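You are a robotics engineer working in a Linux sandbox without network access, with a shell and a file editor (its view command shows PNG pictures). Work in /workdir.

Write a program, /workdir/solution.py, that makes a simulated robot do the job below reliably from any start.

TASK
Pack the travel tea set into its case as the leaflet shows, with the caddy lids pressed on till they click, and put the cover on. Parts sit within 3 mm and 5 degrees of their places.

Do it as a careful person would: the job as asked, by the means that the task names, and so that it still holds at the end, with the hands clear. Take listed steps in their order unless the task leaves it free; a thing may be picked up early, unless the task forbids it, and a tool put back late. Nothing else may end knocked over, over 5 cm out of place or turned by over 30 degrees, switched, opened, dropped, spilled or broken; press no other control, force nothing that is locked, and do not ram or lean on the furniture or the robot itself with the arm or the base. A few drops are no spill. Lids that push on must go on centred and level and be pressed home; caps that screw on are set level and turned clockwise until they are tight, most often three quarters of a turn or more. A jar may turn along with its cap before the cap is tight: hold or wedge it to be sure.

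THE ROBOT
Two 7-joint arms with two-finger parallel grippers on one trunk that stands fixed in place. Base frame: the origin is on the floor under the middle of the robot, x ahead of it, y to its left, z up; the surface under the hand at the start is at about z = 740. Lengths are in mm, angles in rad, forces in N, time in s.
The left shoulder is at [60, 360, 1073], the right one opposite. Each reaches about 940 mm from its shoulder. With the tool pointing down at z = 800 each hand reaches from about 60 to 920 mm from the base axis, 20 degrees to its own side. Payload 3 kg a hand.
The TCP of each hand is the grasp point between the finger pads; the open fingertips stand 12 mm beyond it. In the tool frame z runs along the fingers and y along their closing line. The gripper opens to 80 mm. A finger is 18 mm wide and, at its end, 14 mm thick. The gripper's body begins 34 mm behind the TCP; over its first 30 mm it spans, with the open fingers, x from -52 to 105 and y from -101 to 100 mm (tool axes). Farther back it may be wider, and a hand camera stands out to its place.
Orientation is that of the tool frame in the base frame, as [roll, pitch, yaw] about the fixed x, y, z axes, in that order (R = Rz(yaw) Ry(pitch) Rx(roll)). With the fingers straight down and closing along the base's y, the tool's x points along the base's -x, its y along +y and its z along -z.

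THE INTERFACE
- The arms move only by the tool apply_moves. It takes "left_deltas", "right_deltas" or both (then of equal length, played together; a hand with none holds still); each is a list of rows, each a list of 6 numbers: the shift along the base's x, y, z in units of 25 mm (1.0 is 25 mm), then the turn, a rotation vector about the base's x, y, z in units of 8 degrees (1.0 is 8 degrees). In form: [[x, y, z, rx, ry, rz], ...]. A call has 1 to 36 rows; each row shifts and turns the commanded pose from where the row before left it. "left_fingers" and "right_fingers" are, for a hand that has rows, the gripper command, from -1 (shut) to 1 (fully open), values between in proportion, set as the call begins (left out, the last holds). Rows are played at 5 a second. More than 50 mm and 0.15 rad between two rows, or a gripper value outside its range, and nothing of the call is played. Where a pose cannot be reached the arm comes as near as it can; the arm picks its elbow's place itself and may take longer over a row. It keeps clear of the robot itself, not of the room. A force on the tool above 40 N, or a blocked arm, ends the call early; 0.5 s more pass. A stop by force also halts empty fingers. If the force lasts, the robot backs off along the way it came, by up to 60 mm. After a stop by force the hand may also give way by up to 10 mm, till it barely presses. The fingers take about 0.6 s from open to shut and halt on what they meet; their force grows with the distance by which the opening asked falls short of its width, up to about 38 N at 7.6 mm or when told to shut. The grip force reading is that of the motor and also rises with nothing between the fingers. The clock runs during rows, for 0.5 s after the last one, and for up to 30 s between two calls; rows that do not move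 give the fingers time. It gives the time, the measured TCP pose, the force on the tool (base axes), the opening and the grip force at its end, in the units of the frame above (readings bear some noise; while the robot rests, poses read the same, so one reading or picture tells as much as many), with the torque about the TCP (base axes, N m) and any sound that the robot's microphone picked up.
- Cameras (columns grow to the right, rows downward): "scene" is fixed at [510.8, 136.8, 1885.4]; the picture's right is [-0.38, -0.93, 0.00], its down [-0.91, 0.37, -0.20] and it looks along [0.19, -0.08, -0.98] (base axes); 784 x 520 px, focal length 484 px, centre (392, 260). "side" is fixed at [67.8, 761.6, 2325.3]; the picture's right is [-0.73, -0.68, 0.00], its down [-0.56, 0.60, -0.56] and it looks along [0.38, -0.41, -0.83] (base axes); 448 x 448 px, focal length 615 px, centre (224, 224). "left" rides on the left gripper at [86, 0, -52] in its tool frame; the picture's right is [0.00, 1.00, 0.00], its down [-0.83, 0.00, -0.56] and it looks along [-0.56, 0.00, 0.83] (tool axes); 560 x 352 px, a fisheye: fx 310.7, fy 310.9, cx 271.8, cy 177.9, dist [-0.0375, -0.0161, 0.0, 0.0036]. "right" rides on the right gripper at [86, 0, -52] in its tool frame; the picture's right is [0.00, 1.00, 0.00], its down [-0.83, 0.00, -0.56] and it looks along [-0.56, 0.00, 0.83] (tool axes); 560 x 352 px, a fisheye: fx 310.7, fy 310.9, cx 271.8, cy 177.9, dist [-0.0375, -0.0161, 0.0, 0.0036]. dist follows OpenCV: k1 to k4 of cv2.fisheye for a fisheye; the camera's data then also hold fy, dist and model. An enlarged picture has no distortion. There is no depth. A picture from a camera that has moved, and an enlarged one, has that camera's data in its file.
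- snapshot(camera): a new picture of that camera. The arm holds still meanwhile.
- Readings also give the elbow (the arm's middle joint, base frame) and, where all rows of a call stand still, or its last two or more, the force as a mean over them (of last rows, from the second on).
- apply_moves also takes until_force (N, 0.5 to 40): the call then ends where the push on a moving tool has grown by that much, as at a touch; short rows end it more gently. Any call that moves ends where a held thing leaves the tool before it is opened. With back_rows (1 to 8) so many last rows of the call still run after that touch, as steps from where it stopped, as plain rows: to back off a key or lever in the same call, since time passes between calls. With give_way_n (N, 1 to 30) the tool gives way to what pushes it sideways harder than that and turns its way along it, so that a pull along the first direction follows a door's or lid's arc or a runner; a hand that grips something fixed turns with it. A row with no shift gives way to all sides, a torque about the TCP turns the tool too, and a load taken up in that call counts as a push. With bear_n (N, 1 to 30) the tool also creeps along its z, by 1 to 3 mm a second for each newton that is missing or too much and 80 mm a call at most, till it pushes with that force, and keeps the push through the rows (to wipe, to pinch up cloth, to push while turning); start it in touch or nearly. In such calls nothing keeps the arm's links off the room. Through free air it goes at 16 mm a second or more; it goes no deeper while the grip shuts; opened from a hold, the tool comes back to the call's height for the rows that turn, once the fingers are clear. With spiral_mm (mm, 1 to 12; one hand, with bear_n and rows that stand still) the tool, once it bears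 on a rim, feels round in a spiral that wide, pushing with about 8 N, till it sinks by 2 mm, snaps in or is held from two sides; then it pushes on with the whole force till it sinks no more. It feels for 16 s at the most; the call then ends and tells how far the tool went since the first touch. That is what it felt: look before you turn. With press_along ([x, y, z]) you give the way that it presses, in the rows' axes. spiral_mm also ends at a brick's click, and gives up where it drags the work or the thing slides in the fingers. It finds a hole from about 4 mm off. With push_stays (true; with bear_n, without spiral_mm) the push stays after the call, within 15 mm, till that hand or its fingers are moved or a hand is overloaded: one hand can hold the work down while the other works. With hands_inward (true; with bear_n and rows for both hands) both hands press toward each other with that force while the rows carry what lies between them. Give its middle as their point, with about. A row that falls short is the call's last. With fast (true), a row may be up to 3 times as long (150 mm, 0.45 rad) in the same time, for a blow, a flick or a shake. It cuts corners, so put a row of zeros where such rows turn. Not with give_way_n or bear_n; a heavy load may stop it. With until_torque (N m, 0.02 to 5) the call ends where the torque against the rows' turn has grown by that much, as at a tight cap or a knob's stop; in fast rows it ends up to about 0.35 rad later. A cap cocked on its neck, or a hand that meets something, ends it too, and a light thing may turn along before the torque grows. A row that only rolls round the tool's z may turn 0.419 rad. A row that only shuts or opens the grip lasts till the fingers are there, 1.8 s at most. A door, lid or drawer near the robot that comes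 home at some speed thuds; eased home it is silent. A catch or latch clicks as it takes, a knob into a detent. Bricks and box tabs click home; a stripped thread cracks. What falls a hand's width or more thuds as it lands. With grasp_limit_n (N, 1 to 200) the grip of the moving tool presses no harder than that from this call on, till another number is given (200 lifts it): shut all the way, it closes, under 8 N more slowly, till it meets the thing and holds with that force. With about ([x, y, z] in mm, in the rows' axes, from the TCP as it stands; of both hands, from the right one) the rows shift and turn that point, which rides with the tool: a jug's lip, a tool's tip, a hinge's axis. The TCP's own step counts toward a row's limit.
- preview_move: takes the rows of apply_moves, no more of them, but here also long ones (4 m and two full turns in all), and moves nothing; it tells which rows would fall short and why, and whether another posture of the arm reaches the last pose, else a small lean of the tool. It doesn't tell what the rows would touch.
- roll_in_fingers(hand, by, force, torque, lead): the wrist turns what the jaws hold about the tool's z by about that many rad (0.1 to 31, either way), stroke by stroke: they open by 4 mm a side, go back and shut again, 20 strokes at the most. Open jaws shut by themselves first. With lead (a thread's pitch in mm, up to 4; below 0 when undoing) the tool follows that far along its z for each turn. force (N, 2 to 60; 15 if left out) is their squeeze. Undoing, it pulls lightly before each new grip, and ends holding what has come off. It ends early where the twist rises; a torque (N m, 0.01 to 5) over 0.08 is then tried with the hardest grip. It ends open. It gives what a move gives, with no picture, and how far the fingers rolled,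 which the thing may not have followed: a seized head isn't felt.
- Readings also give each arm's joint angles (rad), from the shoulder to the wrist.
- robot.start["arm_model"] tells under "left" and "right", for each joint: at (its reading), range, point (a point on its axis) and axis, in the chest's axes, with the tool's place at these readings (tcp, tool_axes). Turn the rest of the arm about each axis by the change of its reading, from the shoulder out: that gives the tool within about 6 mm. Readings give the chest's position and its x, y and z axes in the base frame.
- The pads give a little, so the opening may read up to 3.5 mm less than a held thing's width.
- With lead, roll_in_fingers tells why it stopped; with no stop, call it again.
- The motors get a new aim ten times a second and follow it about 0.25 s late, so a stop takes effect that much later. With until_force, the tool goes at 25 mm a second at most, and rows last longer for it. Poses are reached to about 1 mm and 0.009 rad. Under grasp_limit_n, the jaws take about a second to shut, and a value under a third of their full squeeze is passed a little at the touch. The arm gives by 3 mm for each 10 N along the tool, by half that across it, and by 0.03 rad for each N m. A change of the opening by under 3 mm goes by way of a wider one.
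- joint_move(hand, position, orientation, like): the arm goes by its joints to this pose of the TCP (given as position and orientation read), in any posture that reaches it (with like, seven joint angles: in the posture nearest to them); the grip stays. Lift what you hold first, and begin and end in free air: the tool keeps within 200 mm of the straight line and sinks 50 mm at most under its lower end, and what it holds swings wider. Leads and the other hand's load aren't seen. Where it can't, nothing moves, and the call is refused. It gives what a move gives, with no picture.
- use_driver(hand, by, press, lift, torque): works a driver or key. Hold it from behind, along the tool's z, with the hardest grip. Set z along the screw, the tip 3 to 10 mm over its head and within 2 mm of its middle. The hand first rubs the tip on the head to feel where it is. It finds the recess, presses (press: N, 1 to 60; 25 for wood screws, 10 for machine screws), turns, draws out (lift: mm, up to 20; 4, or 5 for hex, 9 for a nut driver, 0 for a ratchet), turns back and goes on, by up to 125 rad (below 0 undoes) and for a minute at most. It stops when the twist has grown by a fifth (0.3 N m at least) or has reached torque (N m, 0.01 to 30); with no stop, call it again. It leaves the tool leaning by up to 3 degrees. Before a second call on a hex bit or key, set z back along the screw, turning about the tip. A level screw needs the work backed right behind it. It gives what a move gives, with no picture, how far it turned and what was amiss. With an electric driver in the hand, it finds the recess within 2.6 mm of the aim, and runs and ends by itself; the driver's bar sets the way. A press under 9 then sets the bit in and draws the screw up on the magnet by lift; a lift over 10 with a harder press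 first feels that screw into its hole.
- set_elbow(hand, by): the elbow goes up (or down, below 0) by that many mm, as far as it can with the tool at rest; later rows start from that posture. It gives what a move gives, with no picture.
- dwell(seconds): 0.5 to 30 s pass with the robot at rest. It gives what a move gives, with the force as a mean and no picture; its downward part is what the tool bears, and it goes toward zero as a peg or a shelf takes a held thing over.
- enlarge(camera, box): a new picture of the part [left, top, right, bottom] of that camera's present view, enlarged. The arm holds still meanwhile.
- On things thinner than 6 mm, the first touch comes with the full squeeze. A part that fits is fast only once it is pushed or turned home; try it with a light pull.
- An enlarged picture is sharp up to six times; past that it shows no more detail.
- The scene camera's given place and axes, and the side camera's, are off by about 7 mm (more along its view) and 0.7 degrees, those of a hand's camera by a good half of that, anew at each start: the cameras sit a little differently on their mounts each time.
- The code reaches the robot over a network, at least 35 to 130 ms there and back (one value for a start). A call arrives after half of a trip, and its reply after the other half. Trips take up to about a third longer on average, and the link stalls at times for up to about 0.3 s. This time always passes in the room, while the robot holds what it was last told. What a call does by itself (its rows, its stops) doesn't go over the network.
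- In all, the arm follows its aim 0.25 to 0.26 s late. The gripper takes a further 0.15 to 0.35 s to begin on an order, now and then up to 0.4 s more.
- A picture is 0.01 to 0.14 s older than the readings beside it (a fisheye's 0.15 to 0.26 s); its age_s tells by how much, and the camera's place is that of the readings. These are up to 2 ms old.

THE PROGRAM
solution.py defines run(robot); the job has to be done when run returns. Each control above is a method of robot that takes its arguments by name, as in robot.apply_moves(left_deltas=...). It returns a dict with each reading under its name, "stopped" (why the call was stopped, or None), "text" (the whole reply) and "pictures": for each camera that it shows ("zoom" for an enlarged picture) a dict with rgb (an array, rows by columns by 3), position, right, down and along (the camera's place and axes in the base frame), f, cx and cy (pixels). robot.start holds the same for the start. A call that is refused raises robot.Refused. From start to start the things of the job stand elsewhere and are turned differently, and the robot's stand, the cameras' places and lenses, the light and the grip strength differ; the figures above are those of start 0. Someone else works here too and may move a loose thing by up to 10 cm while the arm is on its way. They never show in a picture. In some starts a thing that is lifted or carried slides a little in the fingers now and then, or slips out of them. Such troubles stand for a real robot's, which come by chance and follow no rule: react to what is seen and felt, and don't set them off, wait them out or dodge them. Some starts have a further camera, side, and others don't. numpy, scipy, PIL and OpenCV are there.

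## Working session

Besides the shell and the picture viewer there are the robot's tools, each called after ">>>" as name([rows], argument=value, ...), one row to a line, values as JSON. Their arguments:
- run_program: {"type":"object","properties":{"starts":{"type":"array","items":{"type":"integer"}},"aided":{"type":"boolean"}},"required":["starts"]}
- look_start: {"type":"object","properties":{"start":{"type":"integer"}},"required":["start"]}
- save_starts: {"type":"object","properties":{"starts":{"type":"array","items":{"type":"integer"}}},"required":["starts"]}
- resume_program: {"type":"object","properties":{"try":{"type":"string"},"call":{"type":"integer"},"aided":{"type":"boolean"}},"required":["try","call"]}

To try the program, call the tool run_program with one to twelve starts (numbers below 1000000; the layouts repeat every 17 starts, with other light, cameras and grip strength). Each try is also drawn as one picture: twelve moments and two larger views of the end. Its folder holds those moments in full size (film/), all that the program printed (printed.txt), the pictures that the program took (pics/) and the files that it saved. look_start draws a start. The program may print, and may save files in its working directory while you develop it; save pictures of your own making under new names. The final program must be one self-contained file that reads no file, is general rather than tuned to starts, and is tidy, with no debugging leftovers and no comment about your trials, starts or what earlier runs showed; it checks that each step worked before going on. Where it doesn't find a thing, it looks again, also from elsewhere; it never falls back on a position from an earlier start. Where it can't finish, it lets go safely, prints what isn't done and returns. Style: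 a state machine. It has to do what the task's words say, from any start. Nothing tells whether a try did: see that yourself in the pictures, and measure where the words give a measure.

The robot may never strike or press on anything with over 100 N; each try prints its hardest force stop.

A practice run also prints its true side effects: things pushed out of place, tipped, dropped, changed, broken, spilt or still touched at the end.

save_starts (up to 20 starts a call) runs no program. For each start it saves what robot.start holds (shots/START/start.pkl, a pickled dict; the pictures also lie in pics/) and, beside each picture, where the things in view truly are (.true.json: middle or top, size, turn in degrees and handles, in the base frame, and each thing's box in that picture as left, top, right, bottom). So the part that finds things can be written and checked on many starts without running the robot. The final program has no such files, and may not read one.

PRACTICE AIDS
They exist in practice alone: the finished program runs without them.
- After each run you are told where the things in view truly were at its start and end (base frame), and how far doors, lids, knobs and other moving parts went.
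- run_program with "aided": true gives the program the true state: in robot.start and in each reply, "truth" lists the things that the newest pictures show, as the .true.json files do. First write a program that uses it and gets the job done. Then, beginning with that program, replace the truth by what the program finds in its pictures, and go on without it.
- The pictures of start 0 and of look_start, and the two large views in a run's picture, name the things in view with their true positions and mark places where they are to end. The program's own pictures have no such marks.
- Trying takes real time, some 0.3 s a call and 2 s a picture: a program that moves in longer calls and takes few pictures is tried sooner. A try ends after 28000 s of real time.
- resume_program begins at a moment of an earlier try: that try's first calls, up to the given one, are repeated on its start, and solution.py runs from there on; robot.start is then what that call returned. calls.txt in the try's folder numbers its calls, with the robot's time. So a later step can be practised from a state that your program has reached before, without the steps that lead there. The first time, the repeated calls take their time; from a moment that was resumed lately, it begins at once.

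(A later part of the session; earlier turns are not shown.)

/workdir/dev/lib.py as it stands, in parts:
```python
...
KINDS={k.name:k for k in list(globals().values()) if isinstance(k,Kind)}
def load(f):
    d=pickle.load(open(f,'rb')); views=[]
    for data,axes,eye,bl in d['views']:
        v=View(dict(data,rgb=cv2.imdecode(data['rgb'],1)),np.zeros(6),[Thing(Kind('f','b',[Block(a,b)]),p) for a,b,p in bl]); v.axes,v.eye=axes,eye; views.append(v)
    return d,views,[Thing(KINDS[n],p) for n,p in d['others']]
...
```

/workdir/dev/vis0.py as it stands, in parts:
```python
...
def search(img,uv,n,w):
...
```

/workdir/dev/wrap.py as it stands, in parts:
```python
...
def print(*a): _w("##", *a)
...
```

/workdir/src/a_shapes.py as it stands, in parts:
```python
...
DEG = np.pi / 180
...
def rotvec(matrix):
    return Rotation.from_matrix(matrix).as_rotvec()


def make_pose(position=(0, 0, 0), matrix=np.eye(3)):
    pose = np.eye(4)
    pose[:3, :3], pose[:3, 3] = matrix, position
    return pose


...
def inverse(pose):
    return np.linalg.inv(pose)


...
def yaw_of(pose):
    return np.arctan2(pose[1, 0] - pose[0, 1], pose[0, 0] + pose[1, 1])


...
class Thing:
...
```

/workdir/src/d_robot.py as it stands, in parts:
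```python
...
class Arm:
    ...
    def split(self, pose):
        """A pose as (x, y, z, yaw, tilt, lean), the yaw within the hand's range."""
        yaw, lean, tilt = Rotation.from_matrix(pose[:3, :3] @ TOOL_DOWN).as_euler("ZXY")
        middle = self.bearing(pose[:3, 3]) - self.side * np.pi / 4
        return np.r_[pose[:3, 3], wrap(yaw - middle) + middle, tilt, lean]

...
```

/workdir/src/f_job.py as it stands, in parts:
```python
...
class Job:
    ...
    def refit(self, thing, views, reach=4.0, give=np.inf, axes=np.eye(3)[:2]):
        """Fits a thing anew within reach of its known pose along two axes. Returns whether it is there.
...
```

```bash
cd /workdir && cat src/d_robot.py
```

```text
# ---------------------------------------------------------------- the robot

TOOL_DOWN = np.diag([-1.0, 1.0, -1.0])
CAMERA_PLACE = np.array([86.0, 0.0, -52.0])     # in the tool frame
CAMERA_AXIS = np.array([-0.5624, 0.0, 0.8269])
FULL_OPENING = 80.0
HIGH = 910.0        # at this height of the TCP the hand clears everything on the table
ROW_UNITS = np.repeat([25.0, 8 * DEG], 3)
ELBOW_UP = [0.0, 0.0, 0.0, 2.2, 0.0, 0.9, 0.0]      # joint angles


class Trouble(Exception):
    """Something did not go as planned; the job takes stock and tries again."""


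def tool_axes(yaw, tilt=0.0, lean=0.0):
    """Fingers down, tilted about their closing line (above 0: the camera rises), then that line leaned and turned."""
    angles = np.stack(np.broadcast_arrays(yaw, lean, tilt), -1)
    return Rotation.from_euler("ZXY", angles.reshape(-1, 3)).as_matrix().reshape(*angles.shape, 3) @ TOOL_DOWN


class Arm:
    """One arm: its readings, its reach and its moves."""
    UPPER_ARM, FOREARM, FOREARM_BEND, WRIST_OFFSET, HAND_LENGTH = 326.6, 392.8, 0.2116, 88.0, 207.0

    def __init__(self, rig, name):
        self.rig, self.name, self.side = rig, name, 1 if name == "left" else -1
        self.shoulder = np.add(rig.start["chest position"], rig.start["arm_model"][name]["point"][0])
        self.home = make_pose(self.shoulder + (350, self.side * 70, -40), TOOL_DOWN)
        self.ready = make_pose(self.shoulder + (640, 0, -70), TOOL_DOWN)

    def reading(self, what):
        return self.rig.readings[f"{self.name}_{what}"]

    @property
    def pose(self):
        return make_pose(self.reading("position"), Rotation.from_euler("xyz", self.reading("orientation")).as_matrix())

    @property
    def width(self):
        return self.reading("width")

    @property
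    def twisted(self):
        """Whether the elbow has strayed far from over the line from shoulder to wrist."""
        return abs(self.reading("joint angles")[2]) > 1.3

    def is_near(self, pose, slack):
        return norm(difference(pose, self.pose) / np.repeat([slack, slack / 75], 3)) < 1

    def bearing(self, position):
        return np.arctan2(position[..., 1] - self.shoulder[1], position[..., 0] - self.shoulder[0])

    def wrist(self, poses):
        """For tool poses, with the elbow up: the wrist's middle, and the direction from there to the tool's axis."""
        flange = poses[..., :3, 3] - self.HAND_LENGTH * poses[..., :3, 2]
        outward = unit(np.cross(poses[..., :3, 2], np.cross(UP, flange - self.shoulder)))
        return flange - self.WRIST_OFFSET * outward, outward

    def posture(self, poses):
        """For tool poses, with the elbow up: the reach to spare, the sine of the wrist's bend and the hand's turn.

        The turn is that of the last joint: 0 with the camera toward the shoulder.
        """
        wrist, outward = self.wrist(poses)
        line = wrist - self.shoulder
        span = norm(line)
        cosine = (span ** 2 + self.FOREARM ** 2 - self.UPPER_ARM ** 2) / (2 * span * self.FOREARM)
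        slope = np.arcsin(line[..., 2] / span) - np.arccos(np.clip(cosine, -1, 1)) - self.FOREARM_BEND
        forearm = unit(line * (1, 1, 0)) * np.cos(slope)[..., None] + UP * np.sin(slope)[..., None]
        turn = np.arctan2(-self.side * (outward * poses[..., :3, 1]).sum(-1), -(outward * poses[..., :3, 0]).sum(-1))
        spare = self.UPPER_ARM + self.FOREARM - span
        return spare, (forearm * outward).sum(-1), wrap(turn + np.pi / 4) - np.pi / 4

    def reaches(self, poses, spare=2.0):
        left, bend, turn = self.posture(poses)
        return (left > spare) & (left < 400) & (bend > -0.15) & (turn > -202 * DEG) & (turn < 105 * DEG)

    def split(self, pose):
        """A pose as (x, y, z, yaw, tilt, lean), the yaw within the hand's range."""
        yaw, lean, tilt = Rotation.from_matrix(pose[:3, :3] @ TOOL_DOWN).as_euler("ZXY")
        middle = self.bearing(pose[:3, 3]) - self.side * np.pi / 4
        return np.r_[pose[:3, 3], wrap(yaw - middle) + middle, tilt, lean]

    def between(self, first, last, shares):
        a, b = self.split(first), self.split(last)
        return np.array([make_pose(x[:3], tool_axes(*x[3:])) for x in a + np.outer(shares, b - a)])

    def drawn_in(self, pose, radius):
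        outward = (pose[:3, 3] - self.shoulder) * (1, 1, 0)
        return shifted(pose, -unit(outward) * max(norm(outward) - radius, 0))

    def way(self, first, last, wide_load=False):
        """The stops from first to last and the poses on the way.

        The hand is drawn in first if it cannot turn far out, or if its load would sweep the back of the table.
        """
        for radius in (2000, 780, 740, 700, 660, 620)[wide_load:]:
            stops = [first, self.drawn_in(first, radius), self.drawn_in(last, radius), last]
            poses = np.vstack([self.between(a, b, np.linspace(0, 1, 30)) for a, b in zip(stops, stops[1:])])
            spare = self.posture(poses)[0]
            if spare.min() > min(spare[0], spare[-1], 10) - 1:
                break
        return stops, poses

    def route(self, stops, stride):
        """Poses, one a row, through the stops; the steps are shorter near each stop."""
        poses = [self.pose]
        for stop in stops:
            change = self.split(stop) - self.split(poses[-1])
            if len(poses) > 1 and not change.round(2).any():
                continue
            count = int(1.3 * max(norm(change[:3]) / stride, abs(change[3:]).sum() / 0.14)) + 1
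            shares = np.arange(1, count + 1) / count
            poses += list(self.between(poses[-1], stop, shares - 0.28 * np.sin(2 * np.pi * shares) / (2 * np.pi)))
        return poses

    def apply(self, rows, opening=None, **options):
        if opening is not None:
            options[f"{self.name}_fingers"] = float(np.clip(2 * opening / FULL_OPENING - 1, -1, 1))
        return self.rig.call("apply_moves", **{f"{self.name}_deltas": np.round(rows, 5).tolist()}, **options)

    def play(self, stops, stride=46.0, rest=1, **options):
        """Goes through the stops. Returns why a touch stopped the arm early, or None."""
        poses = self.route(stops, stride)
        poses += poses[-1:] * rest
        for first in range(0, len(poses) - 1, 36):
            leg = poses[first:first + 37]
            stopped = self.apply([difference(b, a) / ROW_UNITS for a, b in zip(leg, leg[1:])], **options)["stopped"]
            if stopped:
                return stopped
            if not self.is_near(leg[-1], 30):
                raise Trouble(f"the {self.name} arm fell short of where it was sent")
        return None

    def move(self, *stops, slack=6.0, **options):
        """Goes through the stops in free air."""
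        for way in (stops, stops[-1:]):
            stopped = self.play(way, **options)
            if stopped:
                raise Trouble(f"the {self.name} arm {stopped}")
            if self.is_near(stops[-1], slack):
                return
        raise Trouble(f"the {self.name} arm did not get where it was sent")

    def swing(self, target, **options):
        """Goes to about the target, high over the table, with the fingers open."""
        self.leave_home()
        stops = self.way(shifted(self.pose, UP * max(HIGH - self.pose[2, 3], 0)), target)[0]
        self.move(*stops, slack=30.0, opening=FULL_OPENING, **options)

    def by_joints(self, pose):
        """For the way between home and ready: the upper arm passes the vertical, where rows may flip the shoulder."""
        self.rig.call("joint_move", hand=self.name, position=pose[:3, 3].tolist(), like=ELBOW_UP,
                      orientation=Rotation.from_matrix(pose[:3, :3]).as_euler("xyz").tolist())

    def leave_home(self):
        if self.is_near(self.home, 30):
            self.by_joints(self.ready)

    def park(self):
        """Goes home, out of the scene camera's view of the table."""
        if not self.is_near(self.home, 30):
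            self.swing(self.ready, rest=0)
            self.by_joints(self.home)

    def trim(self, target, point=np.zeros(3), tolerance=0.5, turn=0.9 * DEG, tries=4):
        """Brings a point of the tool's frame to where the target has it. A turn smaller than the given one is left."""
        for _ in range(tries):
            miss = carry(target, point) - carry(self.pose, point)
            if norm(difference(target, self.pose)[3:]) > turn:
                self.move(target)
            elif norm(miss * (1, 1, 0.6)) > tolerance:
                self.move(shifted(self.pose, miss))
            else:
                return

    def grip(self, opening, rows=4, **options):
        self.apply(np.zeros((rows, 6)), opening, **options)

    def viewpoint(self, target, distance, axes):
        """The tool pose from which the camera looks at the target; far out, it looks more aslant than asked."""
        across = unit(np.cross(target - self.shoulder, UP))
        for slant in np.arange(0, 50, 4) * DEG:
            turned = rot(across * slant) @ axes
            level, sight = target - turned @ CAMERA_PLACE, turned @ CAMERA_AXIS
            pose = make_pose(level - max(distance, (level[2] - HIGH) / min(sight[2], -0.3)) * sight, turned)
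            if self.reaches(pose, 15):
                return pose
        return None


def hand_part(block, tool):
    foot = np.r_[(block.low[:2] + block.high[:2]) / 2, block.low[2]]
    return Thing(Kind("hand", "black", [Block(block.low - foot, block.high - foot)]), tool @ make_pose(foot))


class Rig:
    """The robot's arms and cameras."""

    def __init__(self, robot):
        self.robot, self.start, self.readings = robot, robot.start, dict(robot.start)
        self.arms = [Arm(self, "left"), Arm(self, "right")]
        self.mounts = {camera: np.zeros(6) for camera in ("scene", "left", "right")}

    def call(self, control, **arguments):
        reply = getattr(self.robot, control)(**arguments)
        self.readings.update({"heard": None, **reply})
        return reply

    def lens(self, camera):
        """The camera's whole view, from where it is now."""
        data = self.start["pictures"][camera]
        for arm in self.arms:
            if arm.name == camera:
                axes = Rotation.from_euler("xyz", self.start[f"{camera}_orientation"]).as_matrix()
                moved = arm.pose @ inverse(make_pose(self.start[f"{camera}_position"], axes))
                data = dict(data, position=carry(moved, data["position"]),
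                            **{key: moved[:3, :3] @ data[key] for key in ("right", "down", "along")})
        return Lens(data, self.mounts[camera])

    def _enlarge(self, camera, low, high):
        return self.call("enlarge", camera=camera, box=np.r_[low, high].round(1).tolist())["pictures"]["zoom"]

    def look(self, camera, points):
        """An enlarged picture of the part of the camera's view that holds the points."""
        lens = self.lens(camera)
        pixels = np.clip(lens.project(points), 0, lens.size)
        low, high = pixels.min(0) - 4, pixels.max(0) + 4
        half = np.maximum(high - low, 60) / 2
        middle = np.clip((low + high) / 2, np.minimum(half, lens.size / 2), np.maximum(lens.size - half, lens.size / 2))
        data = self._enlarge(camera, np.maximum(middle - half, 0), np.minimum(middle + half, lens.size))
        blockers = [hand_part(block, arm.pose) for arm in self.arms
                    for block in fingers(arm.width) + (HAND_BODY[:1] if arm.name == camera else HAND_BODY)]
        return View(data, self.mounts[camera], blockers)

    def panorama(self, corners, mm_per_pixel=0.8):
        """The scene camera's view of a flat region, put together from enlarged pictures."""
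        lens = self.lens("scene")
        zoom = max(1.0, 1 / (mm_per_pixel * lens.pixels_per_mm(corners.mean(0))))
        outline = lens.project(corners).astype(np.float32)
        low, high = np.maximum(outline.min(0), 0), np.minimum(outline.max(0), lens.size)
        tile = lens.size / zoom
        counts = np.ceil((high - low) / (tile - 2)).astype(int)
        whole = dict(lens.data, f=lens.data["f"] * zoom, cx=(lens.data["cx"] - low[0]) * zoom,
                     cy=(lens.data["cy"] - low[1]) * zoom)
        whole["rgb"] = np.zeros((*np.ceil((high - low) * zoom).astype(int)[::-1], 3), np.uint8)
        for index in np.ndindex(*counts):
            corner = np.minimum(low + (tile - 2) * index, lens.size - tile)
            square = (corner + tile * np.array([(0, 0), (1, 0), (1, 1), (0, 1)])).astype(np.float32)
            if cv2.intersectConvexConvex(square, cv2.convexHull(outline))[0] > 0:
                data = self._enlarge("scene", corner, corner + tile)
                scale = whole["f"] / data["f"]
                warp = np.array([[scale, 0, whole["cx"] - 0.5 - scale * (data["cx"] - 0.5)],
                                 [0, scale, whole["cy"] - 0.5 - scale * (data["cy"] - 0.5)]])
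                cv2.warpAffine(data["rgb"], warp, whole["rgb"].shape[1::-1], whole["rgb"], cv2.INTER_LINEAR,
                               cv2.BORDER_TRANSPARENT)
        return View(whole, self.mounts["scene"])
```

```bash
cd /workdir && ls runs | tail -14; ls runs/028_start115 | grep -i -E "pitcher|teapot\.|teapot_" ; grep -n -E "pitcher|case \[" runs/028_start115/log.txt | cut -c1-220; python dev/fv.py tmp/a.png 3 520 runs/028_start115/f*_{approach,carry,verify}_pitcher.pkl runs/028_start117/f*_approach_pitcher.pkl  runs/028_start117/f*_verify_pitcher.pkl
```

```text
025_start111
027_start109
028_start101
028_start102
028_start109
028_start112
028_start113
028_start114
028_start115
028_start116
028_start117
028_start118
028_start119
028_start120
f062_approach_pitcher.pkl
f063_carry_pitcher.pkl
f066_verify_pitcher.pkl
f067_approach_teapot.pkl
f068_carry_teapot.pkl
f071_verify_teapot.pkl
f075_carry_pitcher.pkl
f081_carry_teapot.pkl
f084_approach_teapot_lid.pkl
f085_carry_teapot_lid.pkl
f089_verify_teapot_lid.pkl
f098_inspect_teapot_lid.pkl
25:  case [723.08, -62.54, 740.04] -81.82224929079754 {'scene': [-2.8, 1.77, 13.46, 0.49, -0.45, -0.17], 'left': [1.11, -0.46, 0.64, 0.24, 0.12, 0.38], 'right': [-3.59, -2.01, -0.89, -0.3, 0.11, -0.15]}
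28:  cover [924.2 250.8 740. ] 90 m0.88; teapot [ 911.8 -251.2  740. ] -83 m0.93; scoop [ 709.7 -471.6  740. ] 20 m0.93; strainer [ 809.9 -469.8  740. ] -0 m0.92; pitcher [ 802.8 -358.4  740. ] -74 m0.90; infuser [ 937. 
351:  plan right pitcher at[ 802.8 -358.4  740. ] to[777.2 -89.9 758. ] lean0>0 cost0.3 LIFT grasp[ 0.  0. 42.] open68.0 cpu0.6
352:APPROACH pitcher
354:  f062_approach_pitcher c237 ok=True m0.83 at[ 802.4 -358.7  740. ] yaw-74.59 lean0.0 moved[-0.4 -0.2 -0. ] [ 0.  -0.  -0.1]
355:GRASP pitcher
361:CARRY pitcher
363:  f063_carry_pitcher c244 ok=True m0.89 at[777.6 -91.2 790.1] yaw-86.89 lean0.1 moved[ 0.2 -0.6 -0. ] [ 0.  -0.  -4.7]
365:SEAT pitcher
368:RELEASE pitcher
371:VERIFY pitcher
373:  f066_verify_pitcher c249 ok=True m0.77 at[777.3 -89.3 758. ] yaw-79.05 lean0.0 moved[ 0.3  0.3 -0. ] [-0.   0.   3.3]
374:## pitcher [-0.2 -0.2 -0. ] 0.0 2.8 m0.77 
375:CHOOSE pitcher
417:  f075_carry_pitcher c274 ok=True m0.66 at[777.2 -89.5 758. ] yaw-77.99 lean0.0 moved[-0.4 -0.3 -0. ] [-0.  -0.   1.1]
```

View /workdir/tmp/a.png

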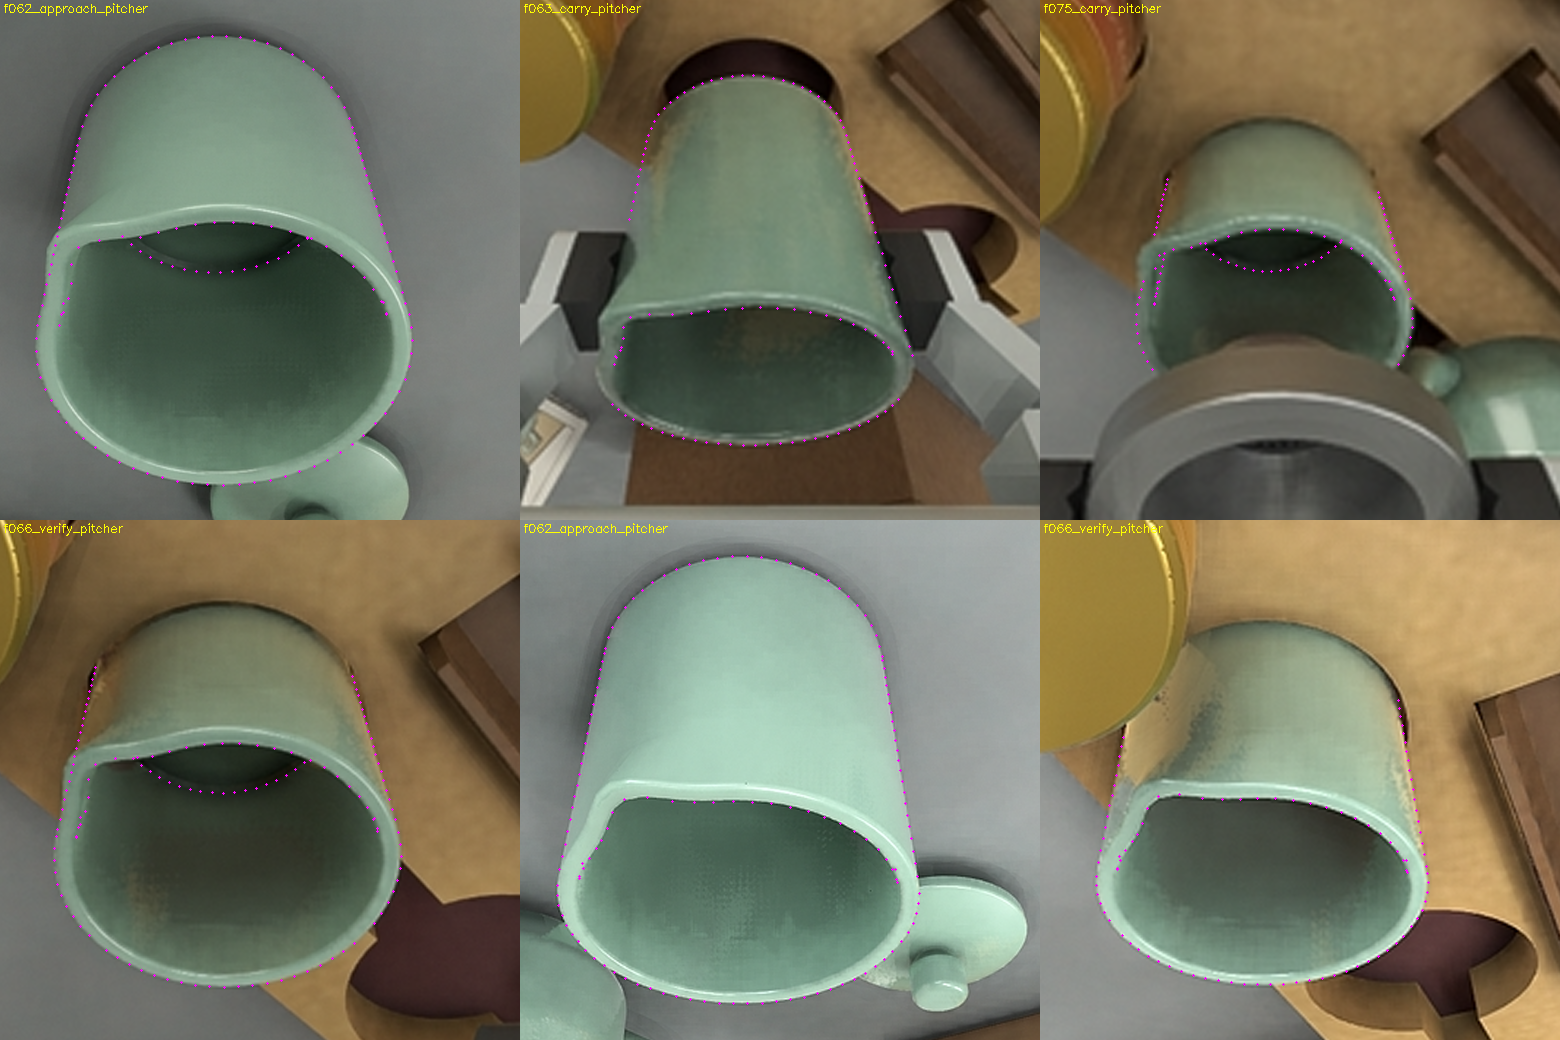

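```bash
cd /workdir && cat > dev/t13.py <<'EOF'
exec(open('/workdir/dev/lib.py').read())
TR={109:(-107,-97,-82,-98),101:(-93,-92,-66,-95),102:(-96,-88,-47,-93),112:(-61,-92,-70,-91),113:(-115,-90,-103,-92),114:(-115,-94,-63,-99),115:(-74,-77,-83,-82),116:(-90,-87,-100,-86),117:(-93,-88,-72,-93),118:(-93,-94,-66,-94),119:(-96,-88,-47,-94),120:(-81,-87,-64,-91)}
class J(Job):
    def __init__(s,o): s._o=o; s.case=None
    def others(s,*b): return s._o
name=sys.argv[1]; k=KINDS[name]; off=0 if name=='pitcher' else 2
for n,tr in TR.items():
    out=[]
    for f in sorted(glob.glob(f'/workdir/runs/028_start{n}/f*_{name}.pkl')):
        d,views,others=load(f); st=os.path.basename(f).split('_')[1]
        t=Thing(k,d['pose']); ok=J(others).refit(t,views,*d['args'],**d['kw'])
        y0,y1,y2=[yaw_of(p)/DEG for p in (d['pose'],d['after'],t.pose)]
        held=d['pose'][2,3]>762
        ref=y0 if held else tr[off] if d['pose'][2,3]<745 else tr[off+1]
        out.append(f"{'H' if held else st[0]} {y1-ref:+.1f}>{y2-ref:+.1f} m{t.match:.2f}")
    print(n,' | '.join(out),flush=True)
EOF
time python dev/t13.py pitcher; time python dev/t13.py teapot
```

```text
109 a -0.5>-0.5 m0.90 | H -0.6>-0.6 m0.87 | v +0.2>+0.2 m0.85 | c -0.2>-0.2 m0.81
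101 a -0.6>-0.6 m0.88 | H -1.2>-1.2 m0.68 | v -1.2>-1.2 m0.88 | c -7.6>-7.6 m0.78
102 a -1.0>-1.0 m0.77 | H -2.4>-2.4 m0.78 | v -0.6>-0.6 m0.89 | c -5.0>-5.0 m0.75
112 a -0.7>-0.7 m0.89 | H +1.7>+1.7 m0.88 | v -2.0>-2.0 m0.89 | c +0.5>+0.5 m0.74
113 a +1.0>+1.0 m0.90 | H -2.2>-2.2 m0.85 | v -2.8>-2.8 m0.82 | c -1.8>-1.8 m0.77
114 a -0.1>-0.1 m0.75 | H +6.9>+6.9 m0.54 | H +0.1>+0.1 m0.55 | v -5.6>-5.6 m0.68 | a -5.8>-5.8 m0.59 | H -1.0>-1.0 m0.67 | v -0.9>-0.9 m0.74 | c -0.3>-0.3 m0.79
115 a -0.6>-0.6 m0.83 | H -4.7>-4.7 m0.89 | v -2.1>-2.1 m0.77 | c -1.0>-1.0 m0.66
116 a +2.7>+2.7 m0.83 | H -2.4>-2.4 m0.82 | v +0.1>+0.1 m0.77 | c -2.2>-2.2 m0.79
117 a -0.8>-0.8 m0.90 | H -4.1>-4.1 m0.74 | v -1.4>-1.4 m0.92 | c +1.1>+1.1 m0.77
118 a -0.6>-0.6 m0.89 | H -9.7>-9.7 m0.72 | v +9.3>+9.3 m0.89 | a +9.5>+9.5 m0.80 | H +0.3>+0.3 m0.86 | v -0.1>-0.1 m0.91 | c -2.8>-2.8 m0.78
119 a -0.7>-0.7 m0.66 | H -2.2>-2.2 m0.62 | v -0.9>-0.9 m0.89 | c -6.5>-6.5 m0.81
120 a +3.1>+3.1 m0.82 | H -7.2>-7.2 m0.72 | v -0.8>-0.8 m0.83 | c +3.5>+3.5 m0.71
109 a +0.4>+0.4 m0.81 | c +16.4>+16.4 m0.78 | v +0.3>+0.3 m0.78 | a +0.4>+0.4 m0.86 | H +0.3>+0.3 m0.81 | v -0.1>-0.1 m0.83 | c -0.3>-0.3 m0.93
101 a +0.1>+0.1 m0.75 | c -20.1>-20.1 m0.72 | v -50.7>-50.7 m0.83 | a -50.2>-50.2 m0.89 | H +1.5>+1.5 m0.66 | v +0.0>+0.0 m0.81 | c -0.1>-0.1 m0.81
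102 a +0.3>+0.3 m0.85 | c -3.7>-3.7 m0.60 | v -49.6>-49.6 m0.80 | a -49.5>-49.5 m0.76 | H +1.4>+1.4 m0.73 | v +0.6>+0.6 m0.86 | c +0.4>+0.4 m0.84
112 a +0.6>+0.6 m0.85 | c +17.8>+17.8 m0.80 | v +3.1>+3.1 m0.88 | a +3.0>+3.0 m0.90 | H +4.3>+4.3 m0.64 | v -0.0>-0.0 m0.87 | c -0.0>-0.0 m0.84 | c -0.5>-0.5 m0.79
113 a -0.0>-0.0 m0.84 | v -24.9>-24.9 m0.83 | a -24.7>-24.7 m0.87 | H +0.3>+0.3 m0.74 | v +0.3>+0.3 m0.80 | c +0.4>+0.4 m0.77
114 a +0.1>+0.1 m0.72 | c -14.0>-14.0 m0.56 | c -14.0>-14.0 m0.56 | v -49.7>-49.7 m0.76 | a -49.4>-49.4 m0.51 | H +1.6>+1.6 m0.58 | H +6.0>+6.0 m0.67 | v +5.9>+5.9 m0.42 | c +4.3>+4.3 m0.54 | c +9.0>+9.0 m0.60
115 a -0.1>-0.1 m0.79 | H +0.0>+0.0 m0.82 | v +0.2>+0.2 m0.83 | c +0.5>+0.5 m0.97
116 a -0.1>-0.1 m0.83 | v -25.2>-25.2 m0.78 | a -25.2>-25.2 m0.86 | H -1.2>-1.2 m0.60 | v -0.0>-0.0 m0.83 | c -0.3>-0.3 m0.81
117 a +0.2>+0.2 m0.86 | c -28.9>-28.9 m0.70 | v -49.4>-49.4 m0.86 | a -49.5>-49.5 m0.75 | H +0.2>+0.2 m0.74 | v +0.5>+0.5 m0.86 | c +0.2>+0.2 m0.81
118 a +0.1>+0.1 m0.78 | c -21.2>-21.2 m0.74 | v -50.6>-50.6 m0.81 | a -50.5>-50.5 m0.84 | H +0.9>+0.9 m0.60 | v +1.5>+1.5 m0.77 | c +1.7>+1.7 m0.77
119 a +0.3>+0.3 m0.83 | c -3.0>-3.0 m0.69 | v -49.7>-49.7 m0.80 | a -49.5>-49.5 m0.86 | H +5.3>+5.3 m0.61 | v +6.0>+6.0 m0.64 | c +7.4>+7.4 m0.66
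120 a -0.3>-0.3 m0.80 | H +0.1>+0.1 m0.81 | v +0.1>+0.1 m0.88 | c +0.4>+0.4 m0.80
real	0m10.037s
user	0m10.018s
sys	0m0.196s

real	0m26.417s
user	0m26.347s
sys	0m0.232s
```

```bash
cd /workdir && for n in 109 101 102 112 113 114 115 116 117 118 119 120; do echo $n $(grep -m1 "^  case " runs/028_start$n/log.txt | cut -c1-50) $(grep "_case " runs/028_start$n/log.txt | tail -1 | grep -o "yaw[-0-9.]*"); done; grep -n -E "teapot|^##" runs/028_start119/log.txt | cut -c1-200 | tail -75
```

```text
109 case [774.05, -58.28, 740.23] -97.38985782828225 yaw-97.36
101 case [783.61, -54.1, 740.13] -93.84530378314005 yaw-93.86
102 case [786.91, -55.62, 740.15] -90.89622897045363 yaw-90.87
112 case [782.87, -74.22, 740.33] -91.44483781438834 yaw-91.46
113 case [762.96, -64.02, 740.38] -91.40834645034417 yaw-91.42
114 case [758.29, -59.94, 740.35] -93.81912226097883 yaw-93.82
115 case [723.08, -62.54, 740.04] -81.82224929079754 yaw-81.82
116 case [727.35, -53.12, 740.38] -87.113618738206 { yaw-87.07
117 case [787.2, -63.55, 740.26] -93.31063412741217 yaw-93.26
118 case [784.11, -53.92, 740.41] -93.93318059548298 yaw-93.96
119 case [786.83, -55.32, 740.26] -90.94514696435289 yaw-90.97
120 case [741.39, -70.11, 739.95] -89.8919079781858 yaw-90.45
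28:  cover [924.4 250.5 740.3] 90 m0.90; teapot [ 947.  -303.4  740.3] -47 m0.96; scoop [ 682.4 -456.9  740.3] 1 m0.85; strainer [ 794.4 -505.3  740.3] -0 m0.78; infuser [ 937.5 -439.8  740.3] -0 m0.8
54:## scoop [0.7 0.5 0. ] 0.0 180.0 m0.73 
63:## approach: the cup is not where it was
70:  cover [924.4 250.5 740.3] 90 m0.90; teapot [ 947.  -303.4  740.3] -47 m0.96; strainer [ 794.3 -505.3  740.3] -0 m0.78; infuser [ 937.5 -439.8  740.3] -0 m0.83; red caddy [ 637.9 -173.8  740.3] 0 
105:## lower cup 1 [0.7 0.1 0. ] 0.0 30.0 m0.76 
135:## lower cup 2 [0.7 0.9 0. ] 0.0 75.1 m0.82 
162:## lower cup 3 [-0.4  0.   0. ] 0.0 22.4 m0.79 
195:## upper cup 1 [-0.2  0.6  0. ] 0.0 67.5 m0.75 
226:## upper cup 2 [0.4 0.7 0. ] 0.0 67.5 m0.77 
256:## upper cup 3 [0.5 0.9 0. ] 0.0 52.5 m0.88 
288:## blue caddy [0.7 1.3 0. ] 0.0 105.0 m0.85 
317:## red caddy [0.9 0.9 0. ] 0.0 90.0 m0.79 
350:## lid of the blue caddy [0.3 1.4 0. ] 0.0 97.5 m0.66 
377:## lid of the red caddy [ 0.8  1.2 -0. ] 0.0 60.0 m0.85 
401:## pitcher [-1.2  0.9 -0. ] 0.0 2.1 m0.89 
403:  plan right teapot at[ 947.  -303.4  740.3] to[ 860.  -335.   740.3] lean0>0 cost13.0 LIFT grasp[-1.3 -1.3 37.5] open78.0 cpu3.1
407:  f069_approach_teapot c278 ok=True m0.83 at[ 946.4 -303.7  740.3] yaw-46.72 lean0.0 moved[ 0.4 -0.4  0. ] [-0.  0.  0.]
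416:  f070_carry_teapot c285 ok=True m0.69 at[ 860.4 -335.4  754.2] yaw-97.02 lean0.1 moved[-0.1  0.   0. ] [ 0.   0.  -0.3]
424:  f071_verify_teapot c290 ok=True m0.80 at[ 860.6 -334.2  740.3] yaw-96.73 lean0.0 moved[0.6 0.8 0. ] [0.  0.  0.1]
426:  plan right teapot at[ 860.6 -334.2  740.3] to[837.7   9.6 758.3] lean0>0 cost4.9 LIFT grasp[ 0.6 -0.8 39.4] open78.0 cpu0.2
427:APPROACH teapot
429:  f072_approach_teapot c292 ok=True m0.86 at[ 860.3 -334.5  740.3] yaw-96.47 lean0.0 moved[-0.2 -0.3  0. ] [ 0.  0. -0.]
430:GRASP teapot
435:CARRY teapot
437:  f073_carry_teapot c298 ok=True m0.61 at[835.7  10.7 784.2] yaw-85.44 lean0.1 moved[-1.1 -0.5 -0. ] [-0.   0.   5.3]
439:SEAT teapot
443:## spiral
445:RELEASE teapot
448:VERIFY teapot
450:  f076_verify_teapot c304 ok=True m0.64 at[839.4   8.6 758.3] yaw-88.00 lean0.0 moved[ 1.5 -0.9  0. ] [0.  0.  3.1]
451:## teapot [0.8 1.1 0. ] 0.0 3.0 m0.64 
452:CHOOSE teapot
483:## strainer [-1.3  0.2  0. ] 0.0 120.0 m0.86 
499:  f086_carry_teapot c333 ok=True m0.66 at[839.    9.  758.3] yaw-86.58 lean0.0 moved[-0.2 -0.1 -0. ] [-0.   0.   1.3]
515:## infuser [0.1 0.5 0. ] 0.0 97.5 m0.76 
517:  plan right teapot lid at[ 812.5 -279.8  740.3] to[838.2   9.9 811.3] lean0>0 cost2.3 LIFT grasp[-0.7 -1.1 31.2] open28.0 cpu0.2
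518:APPROACH teapot lid
520:  f089_approach_teapot_lid c346 ok=True m0.84 at[ 811.7 -280.4  740.3] yaw-0.00 lean0.0 moved[-0.7 -0.6  0. ] [ 0. -0. -0.]
521:GRASP teapot lid
529:CARRY teapot lid
531:  f090_carry_teapot_lid c355 ok=True m0.60 at[833.7   6.  828.8] yaw-23.26 lean0.8 moved[-3.9 -4.3 -2. ] [0.5 0.5 0. ]
534:SEAT teapot lid
540:## spiral
542:## seat: the teapot lid stopped 4 mm short of its place
543:RECOVER teapot lid
544:CARRY teapot lid
546:  f093_carry_teapot_lid c362 ok=True m0.59 at[837.6   9.5 827.4] yaw-24.53 lean3.4 moved[0.6 0.1 1.8] [ 2.2 -2.7  0. ]
547:  f094_carry_teapot_lid c362 ok=True m0.56 at[837.6   9.3 827.4] yaw-24.53 lean3.4 moved[ 0.  -0.1  0. ] [0. 0. 0.]
550:SEAT teapot lid
557:## spiral
559:## seat: the teapot lid stopped 2 mm short of its place
560:RECOVER teapot lid
561:PUT_BACK teapot lid
566:SURVEY teapot lid
570:  cover [924.4 250.5 740.3] 90 m0.90; teapot lid [ 814.  -277.5  740.3] 0 m0.87
571:LOCATE teapot lid
576:  FOUND e387_teapot_lid site[ 814.  -277.5  753.1] -> [ 813.6 -277.5  753.2] lean0 m0.81 cpu8
578:CHOOSE teapot lid
579:  plan right teapot lid at[ 813.6 -277.5  740.3] to[839.   10.2 811.3] lean0>0 cost2.3 LIFT grasp[ 0.7 -1.1 31.2] open28.0 cpu0.2
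580:APPROACH teapot lid
582:  f098_approach_teapot_lid c389 ok=True m0.87 at[ 813.2 -278.7  740.3] yaw-59.97 lean0.0 moved[-0.4 -1.2 -0. ] [-0.  0.  0.]
583:GRASP teapot lid
589:CARRY teapot lid
591:  f099_carry_teapot_lid c396 ok=True m0.54 at[852.6  17.6 825.6] yaw-83.58 lean7.4 moved[12.5  6.9 -4.5] [ 0.7 -7.6 -0.1]
592:  f100_carry_teapot_lid c396 ok=True m0.86 at[841.6  11.9 825.1] yaw-83.53 lean2.1 moved[-11.   -5.6  -0.5] [0.3 5.6 0.1]
595:SEAT teapot lid
603:RELEASE teapot lid
606:VERIFY teapot lid
608:  f104_verify_teapot_lid c406 ok=True m0.79 at[839.5  10.6 811.3] yaw-83.51 lean0.0 moved[ 0.4 -0.   0. ] [ 0. -0. -0.]
609:## teapot lid [-0.9  1.5  0. ] 0.0 7.5 m0.79 
610:CHOOSE teapot lid
626:  f113_inspect_teapot_lid c412 ok=True m0.73 at[839.6  11.  811.3] yaw-83.55 lean0.0 moved[0.2 0.2 0. ] [ 0. -0. -0.]
627:## inspect True ['scoop 0.15', 'upper cup 0.17', 'upper cup 0.18', 'upper cup 0.30', 'lid of th 0.45', 'lid of th 0.71', 'strainer 0.59', 'teapot li 0.67']
653:## cover [-1.  0.  0.] 0.0 -179.9 m0.71 
660:## The tea set is packed and the cover is on.
```

```bash
cd /workdir && python dev/fv.py tmp/a.png 4 400 runs/028_start{116,120}/f*_approach_pitcher.pkl runs/028_start{113,112}/f*_verify_pitcher.pkl runs/028_start119/f{090,093,099,100}_carry_teapot_lid.pkl runs/028_start11{2,4}/f*_carry_teapot_lid.pkl
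```

```text
(no output)
```

View /workdir/tmp/a.png

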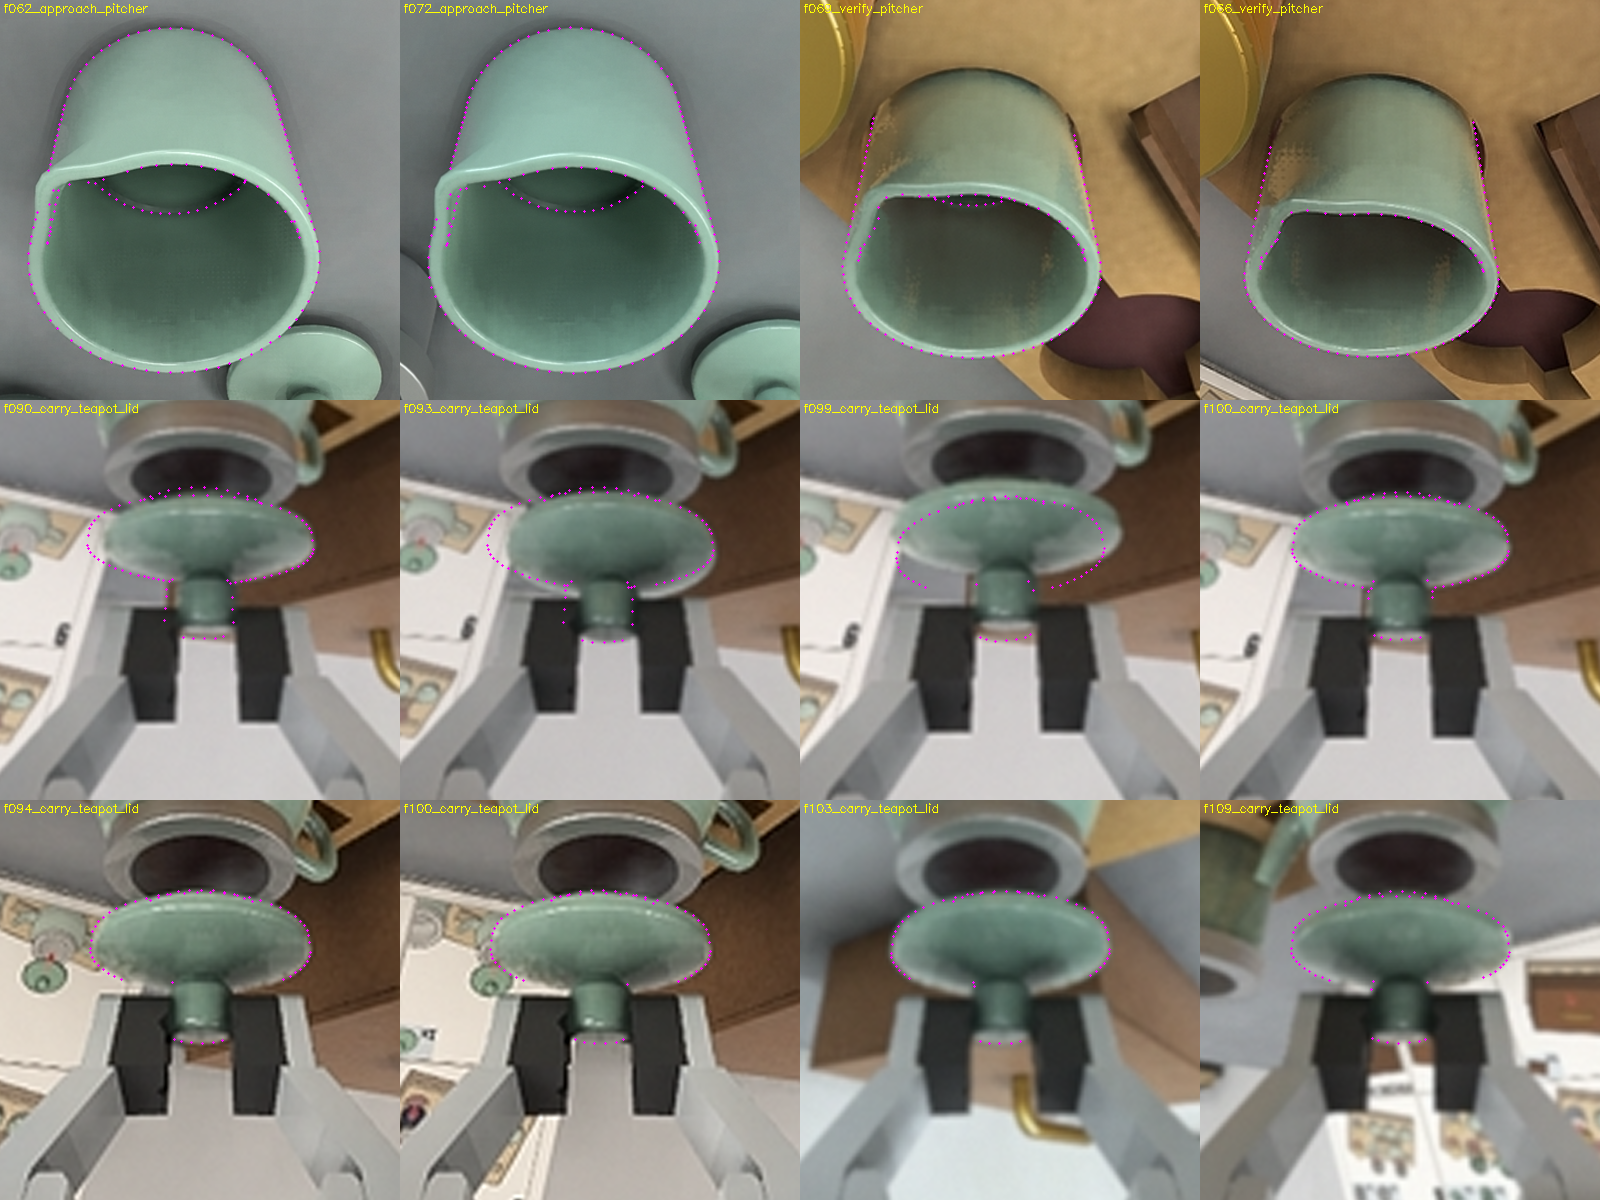

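```bash
cd /workdir && cat > dev/t14.py <<'EOF'
exec(open('/workdir/dev/lib.py').read())
import re
rows={}
for run in sorted(glob.glob('/workdir/runs/028_*')):
    log=open(run+'/log.txt').read().split('\n')
    for i,l in enumerate(log):
        if l.startswith('CARRY'):
            fs=[m for m in log[i+1:i+8] if re.match(r'  f\d+_carry',m)]
            if not fs: continue
            tag=fs[0].split()[0]; d=pickle.load(open(f'{run}/{tag}.pkl','rb'))
            if d['kind']=='cover': continue
            bl=d['views'][0][3]; arm=[m for m in log[i+1:i+4] if m.startswith('  c')][0].split()[2]
            n0=0 if arm=='l' else len(bl)-7
            p0,p1=bl[n0][2],bl[n0+3][2]; tool=make_pose((p0[:3,3]+p1[:3,3])/2+6*p0[:3,2],p0[:3,:3])
            def loc(pose):
                m=inverse(tool)@pose; t=(6-m[2,3])/m[2,2]; return m[:3,3]+t*m[:3,2], m
            a,ma=loc(d['pose']); b,mb=loc(d['after']); rv=rotvec(mb[:3,:3]@ma[:3,:3].T)/DEG
            rows.setdefault(d['kind'],[]).append((run[-3:],tag[:4],a[1],b[1],b[0]-a[0],mb[2,3]-ma[2,3],*rv,float(re.search(r' m([\d.]+)',fs[0]).group(1))))
for k,r in rows.items():
    x=np.array([q[2:] for q in r]); print(k,len(r),'median',np.median(x,0),'sd',1.48*np.median(abs(x-np.median(x,0)),0))
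    for q in r:
        if abs(q[3]-np.median(x[:,1]))>1.0 or abs(q[4])>1.5 or abs(q[5])>1.5 or np.hypot(q[6],q[7])>2 or q[-1]<0.6: print('    ',q[:2],np.array(q[2:]))
EOF
python dev/t14.py
```

```text
scoop 12 median [-0.22  0.03  0.04 -0.   -0.   -0.   -0.12  0.72] sd [0.23 0.27 0.46 0.03 0.02 0.   0.17 0.07]
     ('114', 'f003') [ 0.09  1.06 -0.41  0.   -0.    0.   -0.12  0.63]
cup 74 median [-0.04  0.04  0.06  0.   -0.    0.    0.    0.74] sd [0.34 0.33 0.57 0.01 0.   0.   0.   0.09]
     ('101', 'f018') [ 0.49 -0.03 -2.63  1.97 -0.31  0.9   0.08  0.72]
     ('101', 'f035') [-0.   -0.12  0.48 -0.   -0.    0.   -0.    0.55]
     ('102', 'f030') [-0.26 -0.69  0.16  0.    0.    0.    0.    0.58]
     ('109', 'f018') [ 0.43  0.32 -1.74  1.51  0.24  0.49  0.03  0.68]
     ('112', 'f023') [-0.08  0.   -0.34 -0.71  5.23  2.15  0.01  0.8 ]
     ('112', 'f029') [-0.22  0.2  -0.24  2.08 -1.71  0.5   0.24  0.78]
     ('113', 'f018') [ 0.21 -0.34 -2.62  2.48 -0.18  0.74  0.03  0.75]
     ('113', 'f029') [ 0.71 -0.14  0.69  0.    0.    0.    0.    0.59]
     ('114', 'f018') [ 0.46 -0.04 -2.62  0.36 -0.    0.   -0.    0.74]
     ('114', 'f124') [-0.11  0.03  2.2  -3.21  0.78  1.01 -0.11  0.58]
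     ('115', 'f018') [-0.11 -0.43 -1.66  1.6   0.28  0.54 -0.    0.8 ]
     ('116', 'f018') [-0.47 -0.24 -1.86  1.81 -0.65  0.24  0.    0.82]
     ('118', 'f035') [ 0.31  0.01 -1.21  1.51 -0.11  1.08  0.02  0.87]
blue caddy 14 median [ 0.11  0.06  0.3   0.   -0.    0.   -0.    0.84] sd [0.54 0.18 0.61 0.   0.   0.   0.   0.09]
     ('117', 'f041') [ 0.38  0.41  1.5  -0.   -0.   -0.   -0.    0.63]
     ('120', 'f053') [-0.35  0.27 -0.6   1.56  0.26 -1.22 -0.37  0.77]
red caddy 12 median [ 0.09  0.09  0.25 -0.01 -0.    0.   -0.    0.84] sd [0.5  0.28 0.61 0.01 0.   0.   0.   0.09]
     ('112', 'f046') [ 0.12  0.59  1.74 -0.25 -0.   -0.   -0.    0.61]
     ('114', 'f041') [-0.1   0.66 -0.84  0.    0.    0.   -0.    0.58]
caddy lid 25 median [ 0.11 -0.07 -0.31  0.   -0.   -0.    0.    0.87] sd [0.27 0.37 0.67 0.01 0.   0.   0.   0.06]
     ('109', 'f051') [-0.18 -1.03  5.06  0.69 -0.   -0.    0.    0.65]
     ('109', 'f056') [-0.02 -0.12  1.48 -0.38  0.25  2.09  0.04  0.62]
pitcher 14 median [ 0.09 -0.11  0.2  -0.01  0.11  0.    2.2   0.76] sd [0.43 0.3  0.51 0.08 0.28 0.01 2.49 0.13]
     ('114', 'f064') [-0.37  0.34 -0.33  0.04 -0.94  0.01 -6.85  0.54]
     ('114', 'f070') [ 0.66  1.02 -0.06  0.01  0.15  0.01  1.04  0.67]
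     ('118', 'f063') [ 0.28 -0.87  0.63 -0.15  2.37 -0.01  9.43  0.72]
teapot 20 median [-0.02 -0.   -0.03 -0.02 -0.09  0.   -0.24  0.71] sd [0.36 0.16 0.57 0.27 0.32 0.   0.68 0.12]
     ('112', 'f068') [-0.03 -0.37 -0.28  0.81  0.98 -1.93  3.46  0.8 ]
     ('114', 'f075') [-0.82  0.44  0.99  0.47 -0.04  0.    0.04  0.56]
     ('114', 'f079') [ 0.23  0.67 -0.17  0.04 -0.38 -0.   -1.51  0.58]
     ('116', 'f070') [ 0.12  0.3   1.64 -0.53  0.4   0.    1.09  0.6 ]
strainer 12 median [-0.12 -0.01 -0.64  0.09  0.   -0.   -0.    0.81] sd [0.45 0.25 0.46 0.13 0.   0.   0.   0.05]
     ('101', 'f083') [-0.17  0.02 -1.55  0.36  0.    0.   -0.    0.79]
infuser 14 median [ 0.12 -0.06 -0.01  0.13  0.   -0.   -0.    0.79] sd [0.38 0.4  2.04 1.03 0.   0.   0.   0.1 ]
     ('101', 'f089') [-0.54 -0.07 -3.06  1.2   0.   -0.    0.    0.7 ]
     ('112', 'f082') [-0.42 -0.42 -0.07  1.18  0.21  3.36 -0.08  0.67]
     ('113', 'f082') [-0.09  0.4  -3.    1.18 -0.    0.   -0.    0.75]
     ('114', 'f097') [ 0.24  0.29  1.84 -0.6   0.   -0.   -0.    0.79]
     ('117', 'f082') [-0.07  0.15 -4.1  -0.68  1.66  2.49 -0.82  0.87]
     ('119', 'f084') [-0.17 -0.21  2.58  1.16  0.   -0.    0.    0.61]
     ('120', 'f089') [ 0.2  -0.51 -2.21  0.73  0.    0.    0.    0.83]
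teapot lid 18 median [-0.18 -0.22  0.38 -0.12 -0.   -0.    0.    0.83] sd [0.23 0.4  0.45 0.2  0.   0.   0.   0.11]
     ('101', 'f110') [-0.2  -0.46  0.17 -0.07  0.   -0.    0.    0.59]
     ('114', 'f103') [-0.53  0.71  1.55 -1.59  0.3  -0.66 -0.11  0.96]
     ('115', 'f085') [ 0.1  -0.72  0.39 -0.08 -0.25 -2.71  0.03  0.89]
     ('116', 'f089') [-0.61 -0.41  0.33 -0.68 -0.5  -2.62  0.05  0.95]
     ('117', 'f103') [ 0.79 -0.28  2.07 -0.81 -0.    0.   -0.    0.85]
     ('119', 'f090') [-0.15 -1.53  6.27 -0.73 -0.68  0.12  0.33  0.6 ]
     ('119', 'f093') [-1.53 -1.91  0.86 -1.42 -0.19 -3.47  0.14  0.59]
     ('119', 'f099') [  0.05   0.52 -11.38  10.25   3.54  -6.56  -1.61   0.54]
```

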